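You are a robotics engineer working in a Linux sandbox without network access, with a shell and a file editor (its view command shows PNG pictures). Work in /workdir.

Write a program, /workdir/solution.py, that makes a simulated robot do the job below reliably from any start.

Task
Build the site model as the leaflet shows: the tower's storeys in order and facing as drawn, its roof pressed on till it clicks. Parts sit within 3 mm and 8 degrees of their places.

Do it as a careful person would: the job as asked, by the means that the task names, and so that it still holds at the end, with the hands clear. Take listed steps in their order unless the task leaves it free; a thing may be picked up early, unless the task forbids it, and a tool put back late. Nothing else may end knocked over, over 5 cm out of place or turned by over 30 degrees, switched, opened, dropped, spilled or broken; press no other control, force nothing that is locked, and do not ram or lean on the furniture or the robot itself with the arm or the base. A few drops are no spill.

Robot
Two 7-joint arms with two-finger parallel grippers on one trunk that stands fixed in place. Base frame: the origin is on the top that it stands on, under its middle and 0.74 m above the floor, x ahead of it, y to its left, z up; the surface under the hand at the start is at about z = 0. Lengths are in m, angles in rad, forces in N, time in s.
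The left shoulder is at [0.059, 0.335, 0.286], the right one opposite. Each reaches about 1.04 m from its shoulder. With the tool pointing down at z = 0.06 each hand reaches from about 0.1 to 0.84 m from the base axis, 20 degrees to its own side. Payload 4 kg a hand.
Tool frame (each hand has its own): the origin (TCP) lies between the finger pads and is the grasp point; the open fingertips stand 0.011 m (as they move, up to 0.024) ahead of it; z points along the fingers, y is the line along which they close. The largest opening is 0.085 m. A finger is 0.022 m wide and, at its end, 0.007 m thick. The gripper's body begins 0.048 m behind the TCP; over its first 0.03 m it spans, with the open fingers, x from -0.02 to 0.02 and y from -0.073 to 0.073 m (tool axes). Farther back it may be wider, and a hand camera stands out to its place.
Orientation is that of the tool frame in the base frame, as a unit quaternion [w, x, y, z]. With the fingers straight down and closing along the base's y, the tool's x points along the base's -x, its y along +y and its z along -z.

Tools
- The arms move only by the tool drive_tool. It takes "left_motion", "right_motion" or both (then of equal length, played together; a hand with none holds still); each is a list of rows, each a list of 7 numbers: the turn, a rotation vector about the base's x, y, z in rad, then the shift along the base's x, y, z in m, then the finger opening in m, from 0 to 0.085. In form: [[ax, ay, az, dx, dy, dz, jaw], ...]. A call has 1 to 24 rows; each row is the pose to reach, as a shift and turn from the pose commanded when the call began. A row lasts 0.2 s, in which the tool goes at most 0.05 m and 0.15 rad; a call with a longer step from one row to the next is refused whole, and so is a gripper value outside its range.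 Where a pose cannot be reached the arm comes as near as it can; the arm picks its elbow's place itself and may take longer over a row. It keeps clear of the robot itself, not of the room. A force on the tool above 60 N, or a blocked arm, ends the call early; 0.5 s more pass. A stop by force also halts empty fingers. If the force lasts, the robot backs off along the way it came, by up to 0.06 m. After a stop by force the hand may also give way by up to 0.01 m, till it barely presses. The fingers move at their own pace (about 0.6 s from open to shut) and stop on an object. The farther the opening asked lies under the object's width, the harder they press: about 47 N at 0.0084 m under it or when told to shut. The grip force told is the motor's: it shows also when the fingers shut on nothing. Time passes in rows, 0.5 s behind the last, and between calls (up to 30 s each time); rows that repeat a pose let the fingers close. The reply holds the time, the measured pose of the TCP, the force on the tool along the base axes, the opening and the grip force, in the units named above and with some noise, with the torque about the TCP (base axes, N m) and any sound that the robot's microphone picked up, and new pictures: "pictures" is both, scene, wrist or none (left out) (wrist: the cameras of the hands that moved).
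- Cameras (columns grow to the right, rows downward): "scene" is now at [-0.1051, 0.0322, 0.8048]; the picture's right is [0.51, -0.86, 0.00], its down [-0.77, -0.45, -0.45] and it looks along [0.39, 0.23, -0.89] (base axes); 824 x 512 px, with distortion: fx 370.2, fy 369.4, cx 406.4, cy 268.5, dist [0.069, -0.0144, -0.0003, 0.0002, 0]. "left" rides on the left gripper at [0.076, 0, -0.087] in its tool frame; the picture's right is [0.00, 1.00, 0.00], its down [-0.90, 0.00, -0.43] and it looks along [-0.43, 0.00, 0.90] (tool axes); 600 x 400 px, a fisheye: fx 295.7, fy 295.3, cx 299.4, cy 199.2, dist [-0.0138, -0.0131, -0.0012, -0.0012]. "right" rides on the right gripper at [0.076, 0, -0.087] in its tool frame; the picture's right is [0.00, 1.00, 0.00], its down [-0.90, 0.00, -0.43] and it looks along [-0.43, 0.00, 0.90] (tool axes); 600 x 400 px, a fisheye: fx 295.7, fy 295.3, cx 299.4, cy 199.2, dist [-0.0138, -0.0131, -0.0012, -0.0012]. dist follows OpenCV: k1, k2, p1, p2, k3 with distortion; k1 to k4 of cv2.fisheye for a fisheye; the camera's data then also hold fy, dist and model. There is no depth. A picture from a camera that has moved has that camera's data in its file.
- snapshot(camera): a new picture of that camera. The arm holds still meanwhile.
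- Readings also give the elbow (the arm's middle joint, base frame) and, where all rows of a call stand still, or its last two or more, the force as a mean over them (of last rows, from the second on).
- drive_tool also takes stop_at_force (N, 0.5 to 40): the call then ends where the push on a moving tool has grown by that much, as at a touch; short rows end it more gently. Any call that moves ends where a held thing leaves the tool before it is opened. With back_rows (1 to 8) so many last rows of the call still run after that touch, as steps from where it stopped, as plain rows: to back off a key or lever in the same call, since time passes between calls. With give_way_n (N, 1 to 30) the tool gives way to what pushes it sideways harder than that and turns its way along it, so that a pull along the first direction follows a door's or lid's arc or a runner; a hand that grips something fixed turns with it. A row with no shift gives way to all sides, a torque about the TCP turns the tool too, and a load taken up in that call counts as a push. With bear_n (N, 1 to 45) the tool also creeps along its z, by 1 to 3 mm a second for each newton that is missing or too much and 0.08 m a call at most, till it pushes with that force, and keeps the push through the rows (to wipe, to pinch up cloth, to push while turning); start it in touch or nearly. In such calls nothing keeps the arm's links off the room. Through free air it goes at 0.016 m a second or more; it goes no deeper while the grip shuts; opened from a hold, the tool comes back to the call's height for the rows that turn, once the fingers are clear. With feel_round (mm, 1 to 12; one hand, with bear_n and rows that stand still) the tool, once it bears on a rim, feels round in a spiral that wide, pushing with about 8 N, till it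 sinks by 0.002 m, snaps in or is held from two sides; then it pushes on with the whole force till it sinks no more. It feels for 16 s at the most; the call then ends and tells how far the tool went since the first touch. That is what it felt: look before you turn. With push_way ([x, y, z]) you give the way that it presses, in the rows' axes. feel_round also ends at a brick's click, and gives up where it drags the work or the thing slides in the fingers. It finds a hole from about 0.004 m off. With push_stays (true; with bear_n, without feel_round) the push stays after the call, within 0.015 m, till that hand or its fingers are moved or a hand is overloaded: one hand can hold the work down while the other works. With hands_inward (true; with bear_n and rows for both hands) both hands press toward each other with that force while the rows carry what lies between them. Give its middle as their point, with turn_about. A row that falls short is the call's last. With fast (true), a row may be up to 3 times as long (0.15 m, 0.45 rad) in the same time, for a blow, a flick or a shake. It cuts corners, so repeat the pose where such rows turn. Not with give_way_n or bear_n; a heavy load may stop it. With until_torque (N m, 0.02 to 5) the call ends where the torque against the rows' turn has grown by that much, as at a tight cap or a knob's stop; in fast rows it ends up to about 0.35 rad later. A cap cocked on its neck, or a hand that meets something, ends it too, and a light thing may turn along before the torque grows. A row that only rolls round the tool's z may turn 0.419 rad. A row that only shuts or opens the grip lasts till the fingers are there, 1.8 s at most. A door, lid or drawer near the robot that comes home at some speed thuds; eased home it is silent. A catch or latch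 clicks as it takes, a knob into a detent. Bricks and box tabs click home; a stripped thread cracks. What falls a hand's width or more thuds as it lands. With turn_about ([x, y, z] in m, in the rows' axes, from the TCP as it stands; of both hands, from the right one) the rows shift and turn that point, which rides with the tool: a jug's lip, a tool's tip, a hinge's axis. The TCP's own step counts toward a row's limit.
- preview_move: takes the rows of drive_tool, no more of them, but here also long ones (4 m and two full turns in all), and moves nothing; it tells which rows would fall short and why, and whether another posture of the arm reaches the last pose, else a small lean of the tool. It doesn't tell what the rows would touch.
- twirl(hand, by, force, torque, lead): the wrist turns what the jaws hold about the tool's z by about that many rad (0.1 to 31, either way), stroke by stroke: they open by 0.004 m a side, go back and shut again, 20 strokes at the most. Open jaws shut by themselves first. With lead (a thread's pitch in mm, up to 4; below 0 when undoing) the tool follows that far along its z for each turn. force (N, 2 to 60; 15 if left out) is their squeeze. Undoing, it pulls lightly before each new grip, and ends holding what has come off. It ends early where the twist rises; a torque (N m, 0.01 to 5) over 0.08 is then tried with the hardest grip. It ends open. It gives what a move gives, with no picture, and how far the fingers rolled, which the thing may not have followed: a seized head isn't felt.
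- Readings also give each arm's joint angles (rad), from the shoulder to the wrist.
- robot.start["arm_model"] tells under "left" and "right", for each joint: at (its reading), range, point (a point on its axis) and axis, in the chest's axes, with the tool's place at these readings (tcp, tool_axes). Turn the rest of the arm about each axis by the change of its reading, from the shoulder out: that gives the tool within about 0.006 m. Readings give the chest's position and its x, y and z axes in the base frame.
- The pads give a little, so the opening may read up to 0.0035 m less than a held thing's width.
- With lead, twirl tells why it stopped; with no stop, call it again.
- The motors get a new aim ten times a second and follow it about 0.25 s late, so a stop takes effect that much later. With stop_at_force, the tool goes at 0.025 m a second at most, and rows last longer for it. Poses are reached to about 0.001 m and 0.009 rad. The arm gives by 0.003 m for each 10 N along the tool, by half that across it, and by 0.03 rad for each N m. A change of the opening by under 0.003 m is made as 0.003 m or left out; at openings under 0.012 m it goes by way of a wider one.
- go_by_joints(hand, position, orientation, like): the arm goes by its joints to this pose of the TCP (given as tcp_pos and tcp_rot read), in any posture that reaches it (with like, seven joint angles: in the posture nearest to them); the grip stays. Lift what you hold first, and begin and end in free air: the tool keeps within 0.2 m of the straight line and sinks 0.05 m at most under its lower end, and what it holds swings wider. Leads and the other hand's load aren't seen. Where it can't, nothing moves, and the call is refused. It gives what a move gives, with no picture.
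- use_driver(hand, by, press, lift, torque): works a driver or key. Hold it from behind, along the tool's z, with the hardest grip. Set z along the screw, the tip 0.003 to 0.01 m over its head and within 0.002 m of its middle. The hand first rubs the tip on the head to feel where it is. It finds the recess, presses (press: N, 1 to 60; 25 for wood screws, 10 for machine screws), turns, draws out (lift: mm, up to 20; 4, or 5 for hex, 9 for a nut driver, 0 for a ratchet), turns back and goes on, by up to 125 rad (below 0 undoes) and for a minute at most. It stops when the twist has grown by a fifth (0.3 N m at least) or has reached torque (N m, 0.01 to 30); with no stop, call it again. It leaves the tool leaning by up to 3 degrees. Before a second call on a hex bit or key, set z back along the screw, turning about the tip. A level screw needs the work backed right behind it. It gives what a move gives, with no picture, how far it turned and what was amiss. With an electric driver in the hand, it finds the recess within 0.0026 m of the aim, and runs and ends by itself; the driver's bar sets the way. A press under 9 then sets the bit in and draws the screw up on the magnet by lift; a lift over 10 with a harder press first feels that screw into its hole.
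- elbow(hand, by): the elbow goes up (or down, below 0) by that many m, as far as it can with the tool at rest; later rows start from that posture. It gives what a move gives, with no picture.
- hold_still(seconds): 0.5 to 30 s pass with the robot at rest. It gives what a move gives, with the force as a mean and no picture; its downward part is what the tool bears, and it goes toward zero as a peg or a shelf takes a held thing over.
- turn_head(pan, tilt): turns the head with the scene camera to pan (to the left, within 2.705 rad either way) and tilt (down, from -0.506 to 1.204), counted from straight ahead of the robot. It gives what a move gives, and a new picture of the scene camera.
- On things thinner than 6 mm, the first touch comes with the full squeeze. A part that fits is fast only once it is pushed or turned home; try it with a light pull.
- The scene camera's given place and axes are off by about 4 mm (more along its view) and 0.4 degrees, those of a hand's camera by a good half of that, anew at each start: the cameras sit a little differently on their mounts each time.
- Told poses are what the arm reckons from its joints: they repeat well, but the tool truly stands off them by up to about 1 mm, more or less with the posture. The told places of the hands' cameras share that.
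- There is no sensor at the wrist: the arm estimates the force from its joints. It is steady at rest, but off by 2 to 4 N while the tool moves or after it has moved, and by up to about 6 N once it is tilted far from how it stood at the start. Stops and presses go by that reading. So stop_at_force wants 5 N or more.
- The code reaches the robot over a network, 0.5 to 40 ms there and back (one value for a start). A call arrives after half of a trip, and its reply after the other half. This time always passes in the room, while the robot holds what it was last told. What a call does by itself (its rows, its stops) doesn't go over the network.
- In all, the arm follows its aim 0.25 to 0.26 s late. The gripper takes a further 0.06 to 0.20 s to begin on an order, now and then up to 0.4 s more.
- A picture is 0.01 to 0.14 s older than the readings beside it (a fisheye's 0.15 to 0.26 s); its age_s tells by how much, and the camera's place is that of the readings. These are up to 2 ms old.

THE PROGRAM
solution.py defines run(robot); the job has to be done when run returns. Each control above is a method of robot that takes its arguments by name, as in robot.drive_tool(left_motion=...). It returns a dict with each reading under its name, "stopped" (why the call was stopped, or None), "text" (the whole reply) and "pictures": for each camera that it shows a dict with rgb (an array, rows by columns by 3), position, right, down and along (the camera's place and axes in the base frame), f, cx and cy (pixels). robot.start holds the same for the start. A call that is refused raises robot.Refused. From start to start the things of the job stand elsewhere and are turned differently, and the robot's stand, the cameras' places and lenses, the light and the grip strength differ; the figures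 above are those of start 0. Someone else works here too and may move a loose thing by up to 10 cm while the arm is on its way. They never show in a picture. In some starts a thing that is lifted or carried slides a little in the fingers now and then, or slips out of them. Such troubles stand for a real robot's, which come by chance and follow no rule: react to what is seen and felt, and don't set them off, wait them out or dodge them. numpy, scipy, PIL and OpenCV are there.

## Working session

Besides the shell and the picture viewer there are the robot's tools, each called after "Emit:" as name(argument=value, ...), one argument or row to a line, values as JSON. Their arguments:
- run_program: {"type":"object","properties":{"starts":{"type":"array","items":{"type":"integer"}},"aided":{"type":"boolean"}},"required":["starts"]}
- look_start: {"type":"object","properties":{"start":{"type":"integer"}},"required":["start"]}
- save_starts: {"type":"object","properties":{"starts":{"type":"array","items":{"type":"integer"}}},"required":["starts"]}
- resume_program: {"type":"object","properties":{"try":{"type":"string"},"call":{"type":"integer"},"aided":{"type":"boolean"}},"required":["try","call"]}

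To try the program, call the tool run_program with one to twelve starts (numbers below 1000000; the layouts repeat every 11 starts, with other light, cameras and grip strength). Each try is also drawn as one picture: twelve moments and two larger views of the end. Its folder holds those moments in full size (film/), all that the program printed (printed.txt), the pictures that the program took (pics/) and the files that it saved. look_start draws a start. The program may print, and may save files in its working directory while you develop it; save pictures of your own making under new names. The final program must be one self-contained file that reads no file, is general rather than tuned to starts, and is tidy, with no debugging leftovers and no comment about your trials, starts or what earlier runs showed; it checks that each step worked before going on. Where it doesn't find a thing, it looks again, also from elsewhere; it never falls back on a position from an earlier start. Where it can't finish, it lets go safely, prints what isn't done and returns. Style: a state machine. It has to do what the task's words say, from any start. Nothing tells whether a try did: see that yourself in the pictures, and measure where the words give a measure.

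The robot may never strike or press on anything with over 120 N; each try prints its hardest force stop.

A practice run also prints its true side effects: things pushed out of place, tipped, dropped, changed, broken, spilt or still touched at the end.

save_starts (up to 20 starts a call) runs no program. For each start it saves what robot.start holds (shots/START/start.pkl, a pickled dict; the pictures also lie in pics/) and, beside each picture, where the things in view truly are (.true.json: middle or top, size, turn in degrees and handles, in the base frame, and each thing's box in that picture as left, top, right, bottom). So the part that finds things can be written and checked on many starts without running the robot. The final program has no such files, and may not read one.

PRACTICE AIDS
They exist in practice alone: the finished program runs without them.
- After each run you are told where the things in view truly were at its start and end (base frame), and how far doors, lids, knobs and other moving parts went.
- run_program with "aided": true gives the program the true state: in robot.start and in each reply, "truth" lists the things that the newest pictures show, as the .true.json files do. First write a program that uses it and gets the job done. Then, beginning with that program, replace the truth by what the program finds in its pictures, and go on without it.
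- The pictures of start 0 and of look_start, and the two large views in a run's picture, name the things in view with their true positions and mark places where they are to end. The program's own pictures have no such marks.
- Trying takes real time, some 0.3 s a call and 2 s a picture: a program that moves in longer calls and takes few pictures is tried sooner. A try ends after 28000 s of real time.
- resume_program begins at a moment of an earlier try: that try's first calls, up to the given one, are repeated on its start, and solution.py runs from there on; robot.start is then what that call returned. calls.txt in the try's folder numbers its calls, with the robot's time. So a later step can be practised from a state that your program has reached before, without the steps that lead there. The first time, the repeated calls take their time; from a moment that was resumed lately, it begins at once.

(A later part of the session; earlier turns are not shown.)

```bash
cd /workdir && cat src/j_drive.py src/k_site.py src/z_debug.py
```

```text
# ------------------------------------------------------------------ driving an arm

class Trouble(Exception):
    """A step did not go as planned."""


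class Slipped(Trouble):
    """The part has left the fingers."""


class Arm:
    """One arm with its hand and camera. Moves are given as poses of the tool in the base frame."""

    def __init__(self, robot, name):
        self.robot, self.name, self.reading = robot, name, robot.start
        self.chain = Chain(robot.start['arm_model'][name], np.array(robot.start['chest position']))
        self.jaw = min(self.opening, WIDEST)
        self.mount, self.calibrated = np.eye(4), False
        self.held, self.shunned = None, []

    def read(self, what):
        return self.reading[f'{self.name}_{what}']

    @property
    def tool(self):
        return frame(self.read('tcp_pos'), Rotation.from_quat(np.roll(self.read('tcp_rot'), -1)).as_matrix())

    @property
    def angles(self):
        return np.array(self.read('joint angles'))

    @property
    def opening(self):
        return self.read('opening')

    def holds(self, width):
        return -4 * MM < self.opening - width < 3 * MM and self.read('grip_force') > 5

    def off(self, pose):
        return np.linalg.norm((pose - self.tool)[:3, 3])

    def view(self, picture):
        return View(picture, self.mount, (hand_shape(min(self.opening, WIDEST)), self.tool))

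    def look(self):
        return self.view(self.robot.snapshot(camera=self.name)['pictures'][self.name])

    def play(self, poses, **options):
        """One call of drive_tool through the poses. Tells why it stopped early, if it did."""
        here = self.tool
        rows = [[*map(float, np.roll(difference(pose, here), 3)), float(self.jaw)] for pose in poses]
        self.reading = self.robot.drive_tool(**{f'{self.name}_motion': rows}, **options)
        stopped = self.reading['stopped']
        if stopped and 'left the tool' in stopped:
            raise Slipped('the part slipped out of the fingers')
        return stopped

    def rows(self, legs, step):
        """The legs of a way, cut into rows no longer than step, with a pause at each corner."""
        rows, last = [], self.tool
        for leg in legs:
            leg = np.concatenate([line(a, b, step / 4) for a, b in zip([last, *leg], leg)])
            count = len(rows)
            for pose, following in zip(leg, leg[1:]):
                change = difference(following, last)
                if np.linalg.norm(change[:3]) > step or np.linalg.norm(change[3:]) > 0.14:
                    rows.append(pose)
                    last = pose
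            last = leg[-1]
            rows += [last] * (1 + (len(rows) > count))
        return rows

    def follow(self, legs, step=0.04):
        """Move through free air along the legs, each a row of poses, and come to rest."""
        rows = self.rows(legs, step) + [legs[-1][-1]]
        while rows:
            batch = self.rows([rows[:1]], step)[:-1] + rows[:22]
            stopped = self.play(batch[:24])
            rows = rows[22 - max(0, len(batch) - 24):]
            miss = difference(batch[:24][-1], self.tool)
            if stopped or np.linalg.norm(miss[:3]) > 8 * MM or np.linalg.norm(miss[3:]) > 4 * DEG:
                raise Trouble(f'the {self.name} arm did not get through ({stopped or "it fell short"})')

    def go(self, goal, step=0.02):
        self.follow([goal[None]], step)

    def rise(self, height):
        """Straight up, as far as the arm can."""
        if height > 0:
            self.play(line(self.tool, shifted(self.tool, Z * height), 0.012))

    def feel(self, goal, force, step=0.005):
        """Move straight to the goal, but stop at a touch. Tells whether it touched."""
        way = line(self.tool, goal, max(step, np.linalg.norm(difference(goal, self.tool)[:3]) / 21))[1:]
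        return bool(self.play(way[-24:], stop_at_force=force))

    def set_jaw(self, opening):
        self.jaw = float(np.clip(opening, 0, WIDEST))
        self.play([self.tool] * 2)

    def mend_posture(self):
        """Bring the elbow back over the arm if it has wandered off."""
        wanted = self.chain.solve(self.tool[None])[0]
        planned, actual = self.chain.forward(wanted)[1][1], self.chain.forward(self.angles[None])[1][1]
        if np.linalg.norm(planned - actual) > 0.05 or np.abs(wanted - self.angles)[0, 3:].max() > 0.5:
            quaternion = np.roll(Rotation.from_matrix(self.tool[:3, :3]).as_quat(), 1)
            try:
                self.reading = self.robot.go_by_joints(hand=self.name, position=self.tool[:3, 3].tolist(),
                                                       orientation=quaternion.tolist(), like=wanted[0].tolist())
            except self.robot.Refused:
                pass


# ------------------------------------------------------------------ what is known

class Thing:
    """One part. Its estimate is told in the tool frame while an arm holds it; place is set once it is built in."""

    def __init__(self, kind, estimate):
        self.kind, self.estimate = kind, estimate
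        self.holder = self.place = None
        self.regrips = 0


class Site:
    """The bench and the parts on it, as far as the pictures have shown them."""

    def __init__(self, chains):
        self.kinds, self.steps, self.plate_shape = make_kinds(), leaflet_steps(), plate_shape()
        self.posts = [(chain.pedestal()[:1].shape(), np.eye(4)) for chain in chains]
        self.bench, self.things = None, []

    def pose_of(self, thing):
        if thing.place:
            return self.bench.plate.pose @ thing.place.pose
        return thing.holder.tool @ thing.estimate.pose if thing.holder else thing.estimate.pose

    def middle_of(self, thing):
        return carry(self.pose_of(thing), thing.kind.shape.middle)

    def bodies(self, without=None):
        """All that may hide something else from a camera."""
        plate = [] if without is self.bench else [(self.plate_shape, self.bench.plate.pose)]
        return plate + [(thing.kind.shape, self.pose_of(thing)) for thing in self.things if thing is not without]

    def open_places(self):
        """The places that are still empty, step by step."""
        filled = [thing.place for thing in self.things]
        return list(filter(None, ([place for place in step if place not in filled] for step in self.steps)))

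    def loose(self, name=None):
        return [thing for thing in self.things
                if not thing.place and not thing.holder and (name is None or thing.kind is self.kinds[name])]

    def lacking(self, name):
        """Of how many parts of a kind the whereabouts are not known."""
        wanted = sum(place.kind == name for step in self.steps for place in step)
        return wanted - sum(thing.kind is self.kinds[name] for thing in self.things)

    def sight_plate(self, view, doubt=spread((2, 2, 0.8), (0.2, 0.2, 1))):
        """The plate as this view shows it, or None. It is loose, so it is sought anew if it has moved."""
        others, known = self.bodies(self.bench), self.bench.plate
        estimate = fit([view], self.plate_shape, Estimate(known.pose, doubt), others)
        if estimate.match < 0.55:
            found = find_plate([view], self.plate_shape, others)
            if found:
                again = fit([view], self.plate_shape, Estimate(levelled(found.pose, known.pose[2, 3]), doubt), others)
                estimate = max(estimate, again, key=lambda each: each.support)
        if estimate.match < 0.45 or estimate.support < 25:
            return None
        self.bench.plate = Estimate(levelled(estimate.pose, known.pose[2, 3]), known.cov)
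        return estimate

    def nearest(self, views, point, count=3):
        """The few views that show a point best."""
        around = point + box((-0.015, 0.015), (-0.015, 0.015), (0,))
        worth = [(view.read(view.free(), view.project(around)) * ~view.blocked(around, self.posts)).mean() ** 2
                 / np.linalg.norm(view.eye - point) for view in views]
        return [views[k] for k in np.argsort(worth)[::-1][:count] if worth[k] >= 0.4 * max(worth)]

    def hunt(self, views):
        """Look in the views for all parts whose whereabouts are not known; the white ones last."""
        for name in sorted(self.kinds, key=lambda name: self.kinds[name].colour == 'white'):
            if self.lacking(name):
                fits = sorted(self._candidates(name, views), key=lambda estimate: -estimate.match - estimate.colour)
                self.things += [Thing(self.kinds[name], estimate) for estimate in fits[:self.lacking(name)]]

    def _candidates(self, name, views):
        """Fits of a kind at the patches of its colour; a white part gives itself away by terrace or windows."""
        kind, bench = self.kinds[name], self.bench
        x, y, z = bench.board[:3, 3]
        white, fits = kind.colour == 'white', []
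        taken = [self.middle_of(thing) for thing in self.things if white or thing.kind is kind]
        for colour, size in ([('lime', 0.02), ('dark', 0.03)] if white else [(kind.colour, 0.03)]):
            tried = 0
            for spot in spots(views, colour, (x - 0.48, x + 0.3), (y - 0.56, y + 0.56), z + 0.015, size):
                if tried >= 8 or sum(estimate.match > 0.66 for estimate in fits) >= self.lacking(name):
                    break
                if (not bench.open_ground(spot) or (colour == 'lime' and bench.off_plate(spot) < 5 * MM)
                        or any(np.linalg.norm((spot - middle)[:2]) < (0.032 if white else 0.022) for middle in taken)):
                    continue
                tried += 1
                estimate = find_part(self.nearest(views, spot), kind, spot, bench, self.bodies())
                if estimate:
                    middle = carry(estimate.pose, kind.shape.middle)
                    if all(np.linalg.norm(middle - other) > 0.02 for other in taken):
                        fits.append(estimate)
                        taken.append(middle)
        return fits

    def sight(self, thing, view, guesses=()):
        """Bring a loose thing's pose up to date from a view, or forget the thing. Tells whether it was there."""
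        kind, known = thing.kind, thing.estimate
        estimate = find_part([view], kind, self.middle_of(thing), self.bench, self.bodies(thing),
                             [known.loosened(spread(1, 2)), *guesses])
        if estimate is None:
            self.things.remove(thing)
            return False
        twins = estimate.pose @ kind.twins
        estimate.pose = twins[np.argmin(np.linalg.norm((twins - known.pose)[:, :3, :3], axis=(1, 2)))]
        thing.estimate = estimate
        return True

    def shows(self, view, thing):
        """Whether a view has a good look at the spot where a thing is thought to be."""
        points = carry(self.pose_of(thing), thing.kind.shape.skin_at[::8])
        visible = view.read(view.free(), view.project(points)) * ~view.blocked(points, self.bodies(thing) + self.posts)
        return visible.mean() > 0.8 and np.linalg.norm(view.eye - self.middle_of(thing)) < 0.3

    def review(self, view, without=None):
        """Check the loose things that a view shows well, and look for those that are gone."""
        for thing in self.loose():
            if thing is not without and self.shows(view, thing):
                still = fit([view], thing.kind.shape, Estimate(thing.estimate.pose, spread(2, 2)), self.bodies(thing))
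                if still.match < 0.45:
                    self.sight(thing, view)
        self.hunt([view])

    def sight_held(self, thing, view):
        """The held thing as a view shows it. It counts as having slid in the fingers only if that fits much better."""
        tool, shape = thing.holder.tool, thing.kind.shape
        gripped = thing.estimate.moved(tool)
        estimate = fit([view], shape, gripped.loosened(spread((0, 0, 0.8), 0)))
        if estimate.match < 0.8:
            pad = Z * (fingertip(thing.holder.opening) - 10 * MM)
            cov = Estimate(np.eye(4), spread((2.5, 1, 2.5), (1, 5, 1))).moved(tool).cov
            swings = [tool @ frame(pad, turn(Y * angle * DEG)) @ frame(-pad) @ thing.estimate.pose
                      for angle in (0, -10, 10, -22, 22)]
            slid = max((fit([view], shape, Estimate(shifted(pose, -Z * drop * MM), cov))
                        for pose in swings for drop in (0, 4, 9)), key=lambda each: each.match * each.support)
            if slid.match > estimate.match + 0.12 and slid.support > estimate.support:
                estimate = slid
                thing.estimate = slid.loosened(spread(0.3, 0.3)).moved(inverse(tool))
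        return estimate

    def in_place(self, thing, view):
        """Whether a view shows a built-in thing sitting at its place."""
        goal = (self.sight_plate(view) or self.bench.plate).pose @ thing.place.pose
        estimate = fit([view], thing.kind.shape, Estimate(goal, spread(1.2, 1.5)), self.bodies(thing))
        off = difference(estimate.pose, goal)
        return (estimate.match > 0.5 and estimate.support > 8
                and np.linalg.norm(off[:3]) < 2.5 * MM and np.linalg.norm(off[3:]) < 5 * DEG)

    def unbuild(self, thing, view):
        """A thing is not at its place after all: it is caught on the way there, or lies somewhere else."""
        pose, entry = self.pose_of(thing), thing.place.entry
        thing.estimate, thing.place = Estimate(pose, spread(2, 4)), None
        self.sight(thing, view, [Estimate(shifted(pose, Z * height), spread(2, 3))
                                 for height in np.arange(4 * MM, entry + 4 * MM, 4 * MM)])
        self.hunt([view])


# ---- development only
import pickle as _pk, time as _tm, traceback as _tb
np.set_printoptions(precision=2, suppress=True, linewidth=200)
_LOG = []
_B = [None]
def _dd(a, b): return difference(a, b) * np.r_[1e3, 1e3, 1e3, 57.3, 57.3, 57.3]
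def _name(b, t): return next(n for n, k in b.site.kinds.items() if k is t.kind)
def _wrap_state(name):
    f = getattr(Builder, name)
    def g(self):
        _B[0] = self; self._state = name
        t = max(a.reading['time'] for a in self.crew.arms); c = _tm.process_time()
        r = f(self)
        m = self.move; o = ''
        if name == 'choose' and m and r == self.reach:
            o = '>>> %s %s cost %.1f w%d tilt %d %s at %s up %.2f' % (m.kind.colour, m.arm.name, m.cost, m.width * 1e3, np.arccos(-m.grip[2, 2]) / DEG * -np.sign(m.grip[2, 0]), 'direct' if m.place else 'STAGE %s' % m.goal[:3, 3], (self.site.middle_of(m.thing) * 1e3).round(), m.thing.estimate.pose[2, 2])
        if name == 'survey':
            o = 'mount %s feet %s' % (_dd(self.arm.mount, np.eye(4)), self.site.bench.feet + self.site.bench.board[0, 3])
            for th in self.site.things:
                e = th.estimate; o += '\n    %s %s yaw %d tilt %d m%.2f c%.2f' % (th.kind.colour, (carry(e.pose, th.kind.shape.middle) * 1e3).round(), np.arctan2(e.pose[1, 0], e.pose[0, 0]) / DEG, np.arccos(min(1, e.pose[2, 2])) / DEG, e.match, e.colour)
        if name == 'reach' and m: o = 'm%.2f c%.2f' % (m.thing.estimate.match, getattr(m.thing.estimate, 'colour', 9))
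        if name == 'grip': o = 'opening %.1f force %.0f' % (self.arm.opening * 1e3, self.arm.read('grip_force'))
        if self.arm and name in ('reach', 'carry_over'): o += ' q %s' % (self.arm.angles)
        if name in ('recover', 'search'): o = 'lacking %s' % [n for n in self.site.kinds if self.site.lacking(n)]
        if o or name not in ('align', 'insert', 'release', 'verify'): print('[%5.1f] %s (cpu %.1f) %s' % (t, name, _tm.process_time() - c, o))
        return r
    g.__name__ = name
    setattr(Builder, name, g)
for _n in 'find_bench survey choose search reach grip carry_over set_down align insert release recover finish verify press press_home inspect put_aside give_up'.split():
    if hasattr(Builder, _n): _wrap_state(_n)
def _look2(self):
    r = self.robot.snapshot(camera=self.name); b = _B[0]; p = dict(r['pictures'][self.name]); s = b.site
    p['jpg'] = cv2.imencode('.png', p['rgb'])[1]; rgb = p.pop('rgb')
    m = b.move
    _LOG.append(dict(state=b._state, pic=p, truth=r.get('truth'), tool=self.tool, opening=self.opening, mount=self.mount, arm=self.name, time=self.reading['time'],
                     plate=s.bench.plate.pose if s.bench else None, board=s.bench.board if s.bench else None, feet=s.bench.feet if s.bench else None,
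                     things=[(_name(b, t), s.pose_of(t), t.place is not None, t.holder is not None, m is not None and t is m.thing, t.estimate.cov) for t in s.things],
                     goal=m.goal if m and m.place else None))
    return self.view(r['pictures'][self.name])
Arm.look = _look2
_play = Arm.play
def _play2(self, poses, **o):
    try: return _play(self, poses, **o)
    finally:
        t = self.reading['text']; extra = [l for l in t.split('\n') if not l.startswith(('left_', 'right_', 'time', 'chest', 'head', 'done', 'truth')) and 'joints allow' not in l and 'changed by as much as was asked' not in l]
        if extra: print('      ~', ' / '.join(extra)[:330])
Arm.play = _play2
_sh = Site.sight_held
def _sh2(self, thing, view):
    before = thing.estimate; e = _sh(self, thing, view)
    self._last = 'inhand %s m%.2f%s' % (_dd(inverse(thing.holder.tool) @ e.pose, before.pose), e.match, '' if before is thing.estimate else ' SLID')
    if before is not thing.estimate: print('    SLID', self._last)
    return e
Site.sight_held = _sh2
_ip = Site.in_place
def _ip2(self, thing, view):
    r = _ip(self, thing, view); goal = (self.sight_plate(view) or self.bench.plate).pose @ thing.place.pose
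    e = fit([view], thing.kind.shape, Estimate(goal, spread(1.2, 1.5)), self.bodies(thing))
    print('    #%d in place %s: %s off %s m%.2f s%d' % (len(_LOG) - 1, thing.kind.colour, r, _dd(e.pose, goal), e.match, e.support)); return r
Site.in_place = _ip2
def _note(self, what, value):
    a = self.arm; o = ''; s = self.site
    if isinstance(value, View):
        _LOG[-1]['state'] = what
        if a.held:
            e = fit([value], a.held.kind.shape, a.held.estimate.loosened(spread(.7, 1)).moved(a.tool))
            p = fit([value], s.plate_shape, Estimate(s.bench.plate.pose, spread((2, 2, .8), (.2, .2, 1))), s.bodies(s.bench))
            o = 'seen %s m%.2f/%.2f' % (_dd(e.pose, p.pose @ self.move.goal), e.match, p.match)
    elif what == 'aligning': o = s._last
    else: o = str(value)
    print('    #%d %s: %s %s %s' % (len(_LOG) - 1, what, _dd(a.tool, self.seat), '' if what == 'aligning' else 'F %s' % a.read('contact_force'), o))
Builder.note = _note
_run = run
def run(robot):
    try: _run(robot)
    except Exception: print(_tb.format_exc())
    finally: _pk.dump(_LOG, open('log.pkl', 'wb'))
```

```bash
cd /workdir && cat src/l_crew.py src/h_plan.py src/f_parts.py
```

```text
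# ------------------------------------------------------------------ both arms

class Move:
    """One carry of a thing: by which arm and grip, from which twin of its pose, and where to.

    The goal is told in the plate's frame if there is a place, else in the base frame.
    """

    def __init__(self, thing, arm, index, twin, place, goal, cost):
        self.thing, self.kind, self.arm, self.cost = thing, thing.kind, arm, cost
        self.grip, self.width = thing.kind.grips[0][index], thing.kind.grips[1][index]
        self.twin, self.place, self.goal = twin, place, goal

    @property
    def pick(self):
        return self.thing.estimate.pose @ self.twin @ self.grip


class Crew:
    """The two arms, of which one works while the other is parked: their ways, their views and their grips."""

    HEADROOM = 0.068
    SWITCH = 1.2

    def __init__(self, robot):
        self.arms = [Arm(robot, name) for name in ('left', 'right')]
        self.site = Site([arm.chain for arm in self.arms])
        self.arm = None

    def other(self, arm):
        return self.arms[arm is self.arms[0]]

    def room(self, arm, *without):
        """The room for an arm. While it is not the working arm, the one that is counts as parked."""
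        site, other = self.site, self.other(arm)
        tool, angles = other.tool, other.angles[None]
        if other is self.arm:
            tool = self.parking(other)
            angles = other.chain.solve(tool[None])[0]
        small = site.bench.small_blocks() if site.bench else Blocks.of((-2000, 2000), (-2000, 2000), (-100, 0))
        for thing in site.things:
            if thing not in without and not thing.holder:
                small += thing.kind.blocks.at(site.pose_of(thing))
        large = (head_blocks() + other.chain.pedestal() + other.chain.links(angles).at(np.eye(4), 0.015)
                 + Blocks.of((-100, 100), (-80, 80), (-310, 25), 50, tool))
        return Room(arm.chain, small, large + site.bench.large_blocks() if site.bench else large, arm.shunned)

    def route(self, arm, goal, jaw):
        """A clear way for the hand, with what it holds, while its fingers go to a new opening; or None."""
        hand = hand_blocks(min(arm.opening, WIDEST))
        if arm.held:
            hand += arm.held.kind.blocks.at(arm.held.estimate.pose)
        elif abs(jaw - arm.opening) > 5 * MM:
            hand += hand_blocks(jaw)[:12]
        return self.room(arm).route(arm.angles, arm.tool, goal, hand, self.HEADROOM if self.site.bench else 0.2)

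    def travel(self, arm, goal, jaw=None):
        """Take the hand to a pose in free air. Tells whether there was a way."""
        legs = self.route(arm, goal, jaw or arm.jaw)
        if legs:
            arm.jaw = jaw or arm.jaw
            arm.follow(legs, 0.03 if arm.held else 0.045)
        return bool(legs)

    def parking(self, arm):
        """A pose high up and to the arm's own side, as far as the walls allow."""
        foot = arm.chain.foot
        middle = self.site.bench.board[1, 3] if self.site.bench else -foot[1]
        aside = np.clip(1.7 * foot[1], middle - 0.62, middle + 0.62) - foot[1]
        bearing = np.arcsin(aside / 0.3)
        return frame(foot + (0.3 * np.cos(bearing), aside, 0.45), turn(Z * bearing) @ turn(X * np.pi))

    def park(self, arm):
        goal = self.parking(arm)
        if np.linalg.norm(difference(goal, arm.tool)[:3]) > 0.02 and not self.travel(arm, goal):
            raise Trouble(f'the {arm.name} arm has no clear way to park')

    def use(self, arm):
        """Make this arm the working one, with its camera calibrated. Gives the views that this took."""
        if arm is not self.arm:
            self.park(self.other(arm))
            self.arm = arm
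        return [] if arm.calibrated else self.calibrate_camera()

    def look_at(self, point, distance, bearing=None):
        """A view of a point from above, in a list; it is empty if the hand cannot get there.

        bearing, counted from the arm's own direction, is the side of the hand on which the camera should be.
        """
        arm, room = self.arm, self.room(self.arm)
        yaw, pitch, roll = box(np.arange(-180, 180, 15), np.arange(-45, 31, 15), (-20, 0, 20)).T * DEG
        axes = turn(yaw[:, None] * Z) @ turn(pitch[:, None] * Y) @ turn((roll + np.pi)[:, None] * X)
        sight = axes @ unit(np.array([-0.3, 0, 0.95]))
        tools = frame(point - distance * sight - axes @ CAMERA, axes)
        angles, slack, room_left = room.check(tools, hand_blocks(WIDEST), 0.014)
        cost = (3 * np.arccos(-sight[:, 2]) ** 2 + ramp(slack, 0.3, 0) + np.abs(roll)
                + 0.25 * np.abs(angles - arm.chain.solve(arm.tool[None])[0]).max(1))
        if bearing is not None:
            cost += 2 * (1 - np.cos(yaw - bearing - np.arctan2(*(point - arm.chain.foot)[1::-1])))
        cost[(room_left < 0.014) | (tools[:, 2, 3] < self.HEADROOM + 0.025)] = np.inf
        for k in np.argsort(cost)[:4]:
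            if np.isfinite(cost[k]) and self.travel(arm, tools[k], WIDEST):
                return [arm.look()]
        return []

    def calibrate_camera(self):
        """Look at the plate from three sides to learn how the working arm's camera sits on its mount."""
        arm, site = self.arm, self.site
        views, fits = [], []
        side = np.sign(np.cross(site.bench.plate.pose[:3, 3] - arm.chain.foot, arm.tool[:3, 0])[2]) or 1
        for bearing, distance in ((1.7, 0.3), (0, 0.27), (-1.7, 0.3), (-0.8, 0.34), (0.8, 0.34)):
            for view in self.look_at(site.bench.plate.pose[:3, 3], distance, side * bearing) if len(views) < 3 else []:
                if site.sight_plate(view, spread(5, 2)):
                    views.append(view)
                    fits.append(site.sight_plate(view, spread(5, 2)))
        if len(views) < 2 or not all(fits):
            raise Trouble('the plate is not in sight')
        arm.mount, pose = calibrate(views, fits)
        arm.calibrated = True
        site.bench.plate = Estimate(levelled(pose, pose[2, 3]), spread(0.5, 0.1))
        for view in views:
            view.remount(arm.mount)
        return views

    def plan(self, things, places):
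        """The best move toward filling the hardest of the places, by way of a regrip if need be."""
        kind, plate = things[0].kind, self.site.bench.plate.pose
        picks, puts, moves = {}, {place: {} for place in places}, {place: [] for place in places}
        for arm in (self.arm, self.other(self.arm)):
            here = arm.chain.solve(arm.tool[None])[0]
            for thing in things:
                cost, twins = grip_costs(self.room(arm, thing), kind, thing.estimate.pose, FINGER_GAP, here=here)
                picks[arm, thing] = cost + self.SWITCH * (arm is not self.arm), twins
            room = self.room(arm, *things)
            for place in places:
                cost, goals = grip_costs(room, kind, plate @ place.pose, RELEASE_GAP, max(HOVER, place.entry + 0.02))
                puts[place][arm] = cost + view_costs(kind) + kind.grips[2]
                for thing in things:
                    pick, twins = picks[arm, thing]
                    total = pick + puts[place][arm]
                    k = np.argmin(total)
                    moves[place].append(Move(thing, arm, k, twins[k], place, place.pose @ goals[k], total[k]))
            best = max((min(moves[place], key=lambda move: move.cost) for place in places), key=lambda move: move.cost)
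            if best.cost < 3.5:
                break
        if best.cost > 6:
            regrips = [move for thing in things for move in self.regrips(thing, picks, puts[best.place])]
            best = min([best] + regrips, key=lambda move: move.cost)
        if not np.isfinite(best.cost):
            raise Trouble(f'there is no way to take the {places[0].kind}')
        return best

    def regrips(self, thing, picks, puts):
        """For each arm the best move that sets a thing down on a free spot, from where it can be taken better."""
        kind, upward = thing.kind, thing.estimate.pose[2, 2]
        stages = self.stages(thing, lying=upward < 0.7)
        onward = np.where(stages[:, 2, 2] > 0.99, 30.0, 40.0 if upward < -0.3 else np.inf)
        for arm, put in puts.items():
            costs = stage_costs(self.room(arm, thing), kind, stages, put, FINGER_GAP)
            onward = np.minimum(onward, costs.min(1) + self.SWITCH * (arm is not self.arm))
        for arm in puts:
            pick, twins = picks[arm, thing]
            total = stage_costs(self.room(arm, thing), kind, stages, pick + kind.grips[2], RELEASE_GAP) + onward[:, None]
            stage, k = np.unravel_index(np.argmin(total), total.shape)
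            yield Move(thing, arm, k, twins[k], None, stages[stage], total[stage, k] + 1.5 + thing.regrips)

    def stages(self, thing, lying):
        """Poses of a thing on a free, level spot that lies well for both arms: upright, and also lying if asked."""
        bench, kind = self.site.bench, thing.kind
        points = carry(bench.board, box(np.arange(-185, 126, 10), np.arange(-400, 401, 10), (0,)) * MM)
        beyond = bench.off_board(points).max(1)
        points[beyond > 0, 2] = bench.table
        points = points[np.abs(beyond) > 0.75 * kind.shape.radius + 5 * MM]
        room, probes = self.room(self.arm, thing), Blocks.rod(points + 0.02 * Z, points + 0.02 * Z, 0)
        free = np.minimum(probes.gaps(room.small[2:], 0.11), probes.gaps(room.large, 0.2) - 0.06)
        reach = np.linalg.norm(points[:, None, :2] - [arm.chain.foot[:2] for arm in self.arms], axis=2)
        spot = points[np.argmax(free - 0.3 * np.abs(reach.min(1) - 0.36) - 0.5 * np.maximum(reach.max(1) - 0.68, 0))]
        bearings = turn(np.arange(0, 360, 15)[:, None] * DEG * Z)
        return np.concatenate([kind.lying(bearings @ rest, *spot) for rest in kind.rests
                               if rest[2, 2] > 0.99 or (lying and abs(rest[2, 2]) < 0.1)])


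# ------------------------------------------------------------------ choosing a grip

STEEPEST = 62 * DEG
FINGER_GAP, RELEASE_GAP, SQUEEZE = 6.5 * MM, 3.5 * MM, 7 * MM
HOVER = 0.05


def opened(width, gap):
    return min(WIDEST, width + 2 * gap)


def holding_costs(room, poses, grips, widths, gap, rise=HOVER):
    """What it costs to hold a part at each pose by each grip, to open the fingers there by the gap and to rise."""
    tools = poses[:, None] @ grips
    costs = np.full(tools.shape[:2], np.inf)
    usable = (-tools[..., 2, 2] > np.cos(STEEPEST)) & (np.abs(tools[..., 2, 1]) < 0.55)
    for width in np.unique(widths):
        chosen = usable & (widths == width)
        if not chosen.any():
            continue
        low, shut = tools[chosen], hand_blocks(width)
        hand = shut[:1] + shut[2:3] + hand_blocks(opened(width, gap))
        slack, room_left = room.check(low, hand, 1.5 * MM)[1:]
        for height in np.linspace(rise, 0, int(rise / 0.055) + 2)[:-1]:
            live = room_left > 1.5 * MM
            if live.any():
                above = room.check(shifted(low[live], Z * height), hand, 1.5 * MM)
                slack[live], room_left[live] = np.minimum((slack[live], room_left[live]), above[1:])
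        cost = (np.arccos(np.clip(-low[:, 2, 2], -1, 1)) ** 2 + 1.5 * ramp(slack, 0.2, 0)
                + 3 * ramp(room_left, 4 * MM, 1.5 * MM) + 1.2 * ramp(room_left, 15 * MM, 3 * MM))
        for pose in room.shunned:
            cost += 4 * ((np.linalg.norm((low - pose)[:, :3, :3], axis=(1, 2)) < 0.5)
                         & (np.linalg.norm((low - pose)[:, :3, 3], axis=1) < 0.03))
        costs[chosen] = np.where(room_left > 1.5 * MM, cost, np.inf)
    return costs


def grip_costs(room, kind, pose, gap, rise=HOVER, here=None):
    """For each grip: its cost at the best of the pose's twins, and which twin that is."""
    twins = pose @ kind.twins
    costs = holding_costs(room, twins, *kind.grips[:2], gap, rise)
    usable = np.isfinite(costs)
    if here is not None and usable.any():
        costs[usable] += 0.15 * np.abs(room.chain.solve((twins[:, None] @ kind.grips[0])[usable])[0] - here).max(1)
    return costs.min(0), kind.twins[costs.argmin(0)]


def stage_costs(room, kind, stages, other_end, gap):
    """For each stage and grip: the cost of holding the part there, added to the grip's cost at its other end."""
    costs = np.full((len(stages), len(other_end)), np.inf)
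    ways = np.c_[kind.grips[0][:, :3, 1:3].reshape(-1, 6).round(2), kind.grips[1]]
    bins = np.unique(ways, axis=0, return_inverse=True)[1].ravel()
    order = np.lexsort((other_end, bins))
    rank = np.arange(len(order)) - np.searchsorted(bins[order], bins[order])
    rows = order[(rank < 6) & np.isfinite(other_end[order])]
    if len(rows):
        costs[:, rows] = holding_costs(room, stages, kind.grips[0][rows], kind.grips[1][rows], gap) + other_end[rows]
    return costs


def view_costs(kind):
    """How badly each grip lets the hand's camera see the part's foot."""
    grips = kind.grips[0]
    slant = np.arccos(unit(carry(grips, CAMERA) - kind.shape.middle)[:, 2])
    if kind.least_view:
        return np.where(slant > kind.least_view, ramp(slant, kind.least_view + 0.2, kind.least_view), np.inf)
    return 1.5 * ramp(slant, 60 * DEG, 90 * DEG)


# ------------------------------------------------------------------ kinds of parts and the leaflet

class Kind:
    """What is known of one kind of part; measures in mm, origin in the middle of its underside.

    sides: for each way to pinch it (bearing of the line of closing in degrees, width, half length, low, high).
    turns: in how many turns about its upright it looks the same. rests: what may point up once it has toppled.
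    """

    def __init__(self, colour, shape, blocks, sides, turns, rests, least_view=0):
        self.colour, self.shape, self.blocks, self.sides = colour, shape, blocks, sides
        self.twins = frame(axes=turn(np.arange(turns)[:, None] * Z * 2 * np.pi / turns))
        self.rests = [Rotation.align_vectors([Z], [up])[0].as_matrix() for up in [Z, *rests]]
        self.least_view = least_view * DEG

    def lying(self, axes, x, y, floor):
        """The pose (or poses) in which the part, turned so, has its middle over x, y and rests on the floor."""
        middle = axes @ self.shape.middle
        lowest = (axes[..., 2, :] @ self.shape.corners.T).min(-1)
        return frame(np.stack(np.broadcast_arrays(x - middle[..., 0], y - middle[..., 1], floor - lowest), -1), axes)

    @cached_property
    def grips(self):
        """All sound ways to hold the part: tool poses in its frame, widths, and costs."""
        found = []
        for bearing, width, half, low, high in self.sides:
            face = box(np.linspace(-half, half, 2 * int(half / 2) + 1), (0,), np.linspace(low, high, 9)) * MM
            spots = box(np.linspace(-1, 1, 5) * max(0.7 * half, 7), (0,), np.linspace(low + 4, high + 2, 6)) * MM
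            pitches = turn(np.arange(0, 360, 7.5)[:, None] * DEG * Y)
            axes = np.concatenate([pitches, pitches @ turn(Z * np.pi)])
            tools = frame(spots[:, None] - axes[:, :, 2] * (fingertip(width * MM) - 10 * MM), axes).reshape(-1, 4, 4)
            on_pad = (carry(inverse(tools), face) - Z * fingertip(width * MM)) / MM
            touch = (np.abs(on_pad[..., 0]) < 9.5) & (on_pad[..., 2] < -1.5) & (on_pad[..., 2] > -34)
            if half:
                firmness = touch.mean(1) * 2 * half * (high - low) / 260
            else:
                firmness = touch.mean(1) * (high - low) / 9
            middle = touch @ face / np.maximum(touch.sum(1), 1)[:, None]
            cost = 3 * np.maximum(0, 1 - firmness) + np.abs(middle[:, 0]) / (25 * MM)
            tools = frame(axes=turn(Z * (bearing - 90) * DEG)) @ tools
            keep = firmness > 0.45
            keep[keep] = clearance(hand_blocks(width * MM)[4:], tools[keep], self.blocks) > 2 * MM
            found.append((tools[keep], np.full(keep.sum(), width * MM), cost[keep]))
        return [np.concatenate(column) for column in zip(*found)]


def make_kinds():
    def storey(colour, width=42, hole=-11.05, terrace=True):
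        return Kind(colour, storey_shape(colour, width, hole, terrace),
                    Blocks.of((-29, 29), (-width / 2, width / 2), (0, 22)),
                    [(90, width, 28, 1, 21), (0, 58, width / 2 - 1, 1, 21)], 1 if terrace else 2, [X, -X, Y, -Y, -Z])

    return {
        'hall': Kind('yellow', hall_shape(),
                     Blocks.of((-29, 29), (-18, 18), (0, 23)) + Blocks.of((-29, 29), (-14, 14), (9, 37), 8),
                     [(90, 36, 28, 1, 22), (0, 58, 14, 1, 26)], 2, [X, Y, (0, 14, -18)]),
        'dome': Kind('purple', dome_shape(),
                     Blocks.of((-25, 25), (-25, 25), (-9, 41), 25) + Blocks.of((-19, 19), (-19, 19), (0, 20)),
                     [(90, 50, 0, 1, 20)], 12, [X, (1, 0, -1), -Z]),
        'bridge': Kind('pink', bridge_shape(), Blocks.of((-35, 35), (-9, 9), (0, 17)),
                       [(90, 18, 24, 1, 15), (0, 70, 8, 0, 9)], 2, [Y, -Z]),
        'tree': Kind('green', tree_shape(), Blocks.of((-12, 12), (-12, 12), (-2, 48), 11),
                     [(90, 24, 0, 24, 35)], 24, [X, (1, 0, 0.37)], least_view=48),
        'orange storey': storey('orange', 58, 0, False), 'white storey': storey('white'),
        'teal storey': storey('teal'), 'blue storey': storey('blue'),
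        'roof': Kind('red', roof_shape(),
                     Blocks.of((-17, 17), (-15, 15), (0, 15)) + Blocks.of((-2, 2), (-2, 2), (15, 34)),
                     [(90, 30, 16, 1, 14), (0, 34, 14, 1, 14)], 2, [X, Y, (19, 0, -16), (0, 19, -14)])}


class Place:
    """Where a part belongs on the plate, and how far above that (entry, mm) it first meets its seat."""

    def __init__(self, kind, at, z, bearing, entry, hole=0.0):
        axes = turn(Z * bearing * DEG)
        self.kind, self.entry = kind, entry * MM
        self.pose = frame((np.r_[at, z] - axes @ X * hole) * MM, axes)


def leaflet_steps():
    """The leaflet's steps in order; the places within one step may be filled in any order."""
    tower = [('orange storey', 90, 0), ('white storey', -90, -11.05), ('teal storey', 90, -11.05),
             ('white storey', -90, -11.05), ('blue storey', 90, -11.05), ('roof', 90, 0)]
    return ([[Place('hall', HALL_SEAT, 0, 90, SEAT_TOP)], [Place('dome', DOME_RING, 0, 0, SEAT_TOP)],
             [Place('bridge', np.mean(ABUTMENTS, 0), ABUTMENT_TOP, 90, PEG_TOP - ABUTMENT_TOP)],
             [Place('tree', at, 0, 0, SOCKET_TOP) for at in SOCKETS]]
            + [[Place(kind, CORE, 22 * level, bearing, CORE_TOP - 22 * level, hole)]
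               for level, (kind, bearing, hole) in enumerate(tower)])


def plate_blocks():
    """The plate with all that is fixed on it, in its own frame."""
    def stud(at, half_x, half_y, top):
        return Blocks.of((at[0] - half_x, at[0] + half_x), (at[1] - half_y, at[1] + half_y), (-5, top))

    blocks = (Blocks.of((-80, 80), (-120, 120), (-PLATE_SIZE[2], 0)) + stud(CORE, 7, 9, CORE_TOP)
              + stud(HALL_SEAT, 21.5, 32.5, SEAT_TOP) + stud(DOME_RING, 28, 28, SEAT_TOP))
    for at in SOCKETS:
        blocks += stud(at, 7, 7, SOCKET_TOP)
    for at in ABUTMENTS:
        blocks += stud(at, 9, 6, ABUTMENT_TOP) + stud(at, 2.5, 2.5, PEG_TOP)
    return blocks
```

Emit:
run_program(
  starts=[0],
  aided=true,
)

```text
start 0: the program ran to its end; ended at 536 s after 323 calls; force stops 0; side effects: none; picture: runs/013_start0/film.png
truly, at the start (base frame, m): orange storey block middle [0.454, 0.495, 0.018], turned -25.0 degrees; white storey block middle [0.038, 0.484, 0.011], turned 36.0 degrees; teal storey block middle [0.14, 0.466, 0.011], turned -33.0 degrees; white storey block middle [0.292, 0.484, 0.019], turned 8.0 degrees; blue storey block middle [0.358, 0.645, 0.017], turned -61.0 degrees; market hall middle [0.419, 0.177, 0.027], turned 14.0 degrees; planetarium dome middle [0.181, -0.014, 0.026], turned -174.0 degrees; foot bridge middle [0.414, 0.329, 0.017], turned -85.0 degrees; model tree middle [0.218, 0.095, 0.032], turned -82.0 degrees; model tree middle [0.111, 0.169, 0.024], turned 159.0 degrees; model tree middle [0.158, 0.088, 0.024], turned 121.0 degrees; tower roof middle [0.229, 0.621, 0.025], turned 172.0 degrees; site model leaflet middle [0.602, 0.044, 0.133], turned -88.0 degrees; control board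 leaflet middle [0.622, 0.525, 0.133], turned -90.0 degrees; site plate middle [0.286, 0.3, 0.077], turned -90.0 degrees; model kit board middle [0.323, 0.3, 0.009], turned -90.0 degrees
truly, at the end (base frame, m): orange storey block middle [0.307, 0.358, 0.04], turned 90.0 degrees; white storey block middle [0.308, 0.347, 0.106], turned -90.0 degrees; teal storey block middle [0.307, 0.368, 0.084], turned 90.0 degrees; white storey block middle [0.307, 0.347, 0.062], turned -90.0 degrees; blue storey block middle [0.307, 0.369, 0.128], turned 90.0 degrees; market hall middle [0.332, 0.235, 0.048], turned -90.0 degrees; planetarium dome middle [0.243, 0.215, 0.05], turned 150.0 degrees; foot bridge middle [0.241, 0.297, 0.048], turned -90.0 degrees; model tree middle [0.229, 0.401, 0.053], turned 109.0 degrees; model tree middle [0.229, 0.358, 0.053], turned 84.0 degrees; model tree middle [0.281, 0.261, 0.053], turned 62.0 degrees; tower roof middle [0.307, 0.358, 0.157], turned 90.0 degrees
st position', 'head pan, tilt', 'heard', "left joints allow a turn about the tool's z of", 'left_contact_force', 'left_elbow', 'left_grip_force', 'left_joint angles', 'left_mean force', 'left_opening', 'left_tcp_pos', 'left_tcp_rot', 'left_torque', 'pictures', 'right_contact_force', 'right_elbow', 'right_grip_force', 'right_joint angles', 'right_mean force', 'right_opening', 'right_tcp_pos', 'right_tcp_rot', 'right_torque', 'stopped', 'text', 'time', 'truth']
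    #87 pressed: [ 0.31  0.02  1.44 -0.07  0.16 -0.23] F [-9.2, -2.5, 36.4] ['chest axes', 'chest position', 'head pan, tilt', "left joints allow a turn about the tool's z of", 'left_contact_force', 'left_elbow', 'left_grip_force', 'left_joint angles', 'left_mean force', 'left_opening', 'left_tcp_pos', 'left_tcp_rot', 'left_torque', 'pictures', 'right_contact_force', 'right_elbow', 'right_grip_force', 'right_joint angles', 'right_mean force', 'right_opening', 'right_tcp_pos', 'right_tcp_rot', 'right_torque', 'stopped', 'text', 'time', 'truth']
    #87 pressed: [ 0.41  0.42 -4.86  0.18  0.08 -0.07] F [-7.6, -0.7, 44.4] ['chest axes', 'chest position', 'head pan, tilt', "left joints allow a turn about the tool's z of", 'left_contact_force', 'left_elbow', 'left_grip_force', 'left_joint angles', 'left_mean force', 'left_opening', 'left_tcp_pos', 'left_tcp_rot', 'left_torque', 'pictures', 'right_contact_force', 'right_elbow', 'right_grip_force', 'right_joint angles', 'right_mean force', 'right_opening', 'right_tcp_pos', 'right_tcp_rot', 'right_torque', 'stopped', 'text', 'time', 'truth']
    #88 seated: [ 0.41  0.42 -4.86  0.18  0.08 -0.07] F [-7.6, -0.7, 44.4] seen [ 0.07 -0.08 -4.39 -0.07 -0.38  0.29] m0.22/0.90
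[508.4] press (cpu 0.4) 
release: the left arm did not get through (it fell short)
[523.2] recover (cpu 0.2) lacking []
[526.6] choose (cpu 0.0) 
    #90 in place yellow: True off [ 1.22 -0.95 -0.8  -1.12 -1.85  0.12] m0.92 s38
    #90 in place purple: True off [0.1  0.24 0.05 0.23 0.15 0.01] m0.60 s24
    #90 in place green: True off [-0.51  0.69  0.32 -0.61 -0.32 -0.  ] m0.78 s11
    #90 in place green: True off [ 0.16  0.39 -0.21 -0.69  0.22 -0.  ] m0.86 s13
    #90 in place red: True off [ 0.21  0.39  0.69 -0.31  0.02  0.05] m0.97 s44
    #90 in place green: True off [-0.08 -0.1  -0.24  0.3   0.07 -0.  ] m0.68 s10
    #90 in place pink: True off [-0.97  0.12  0.09 -0.03  0.85 -0.33] m0.66 s35
[526.6] inspect (cpu 1.8) 
Not done: the roof is on, but it did not click.
[528.3] finish (cpu 0.0)
```

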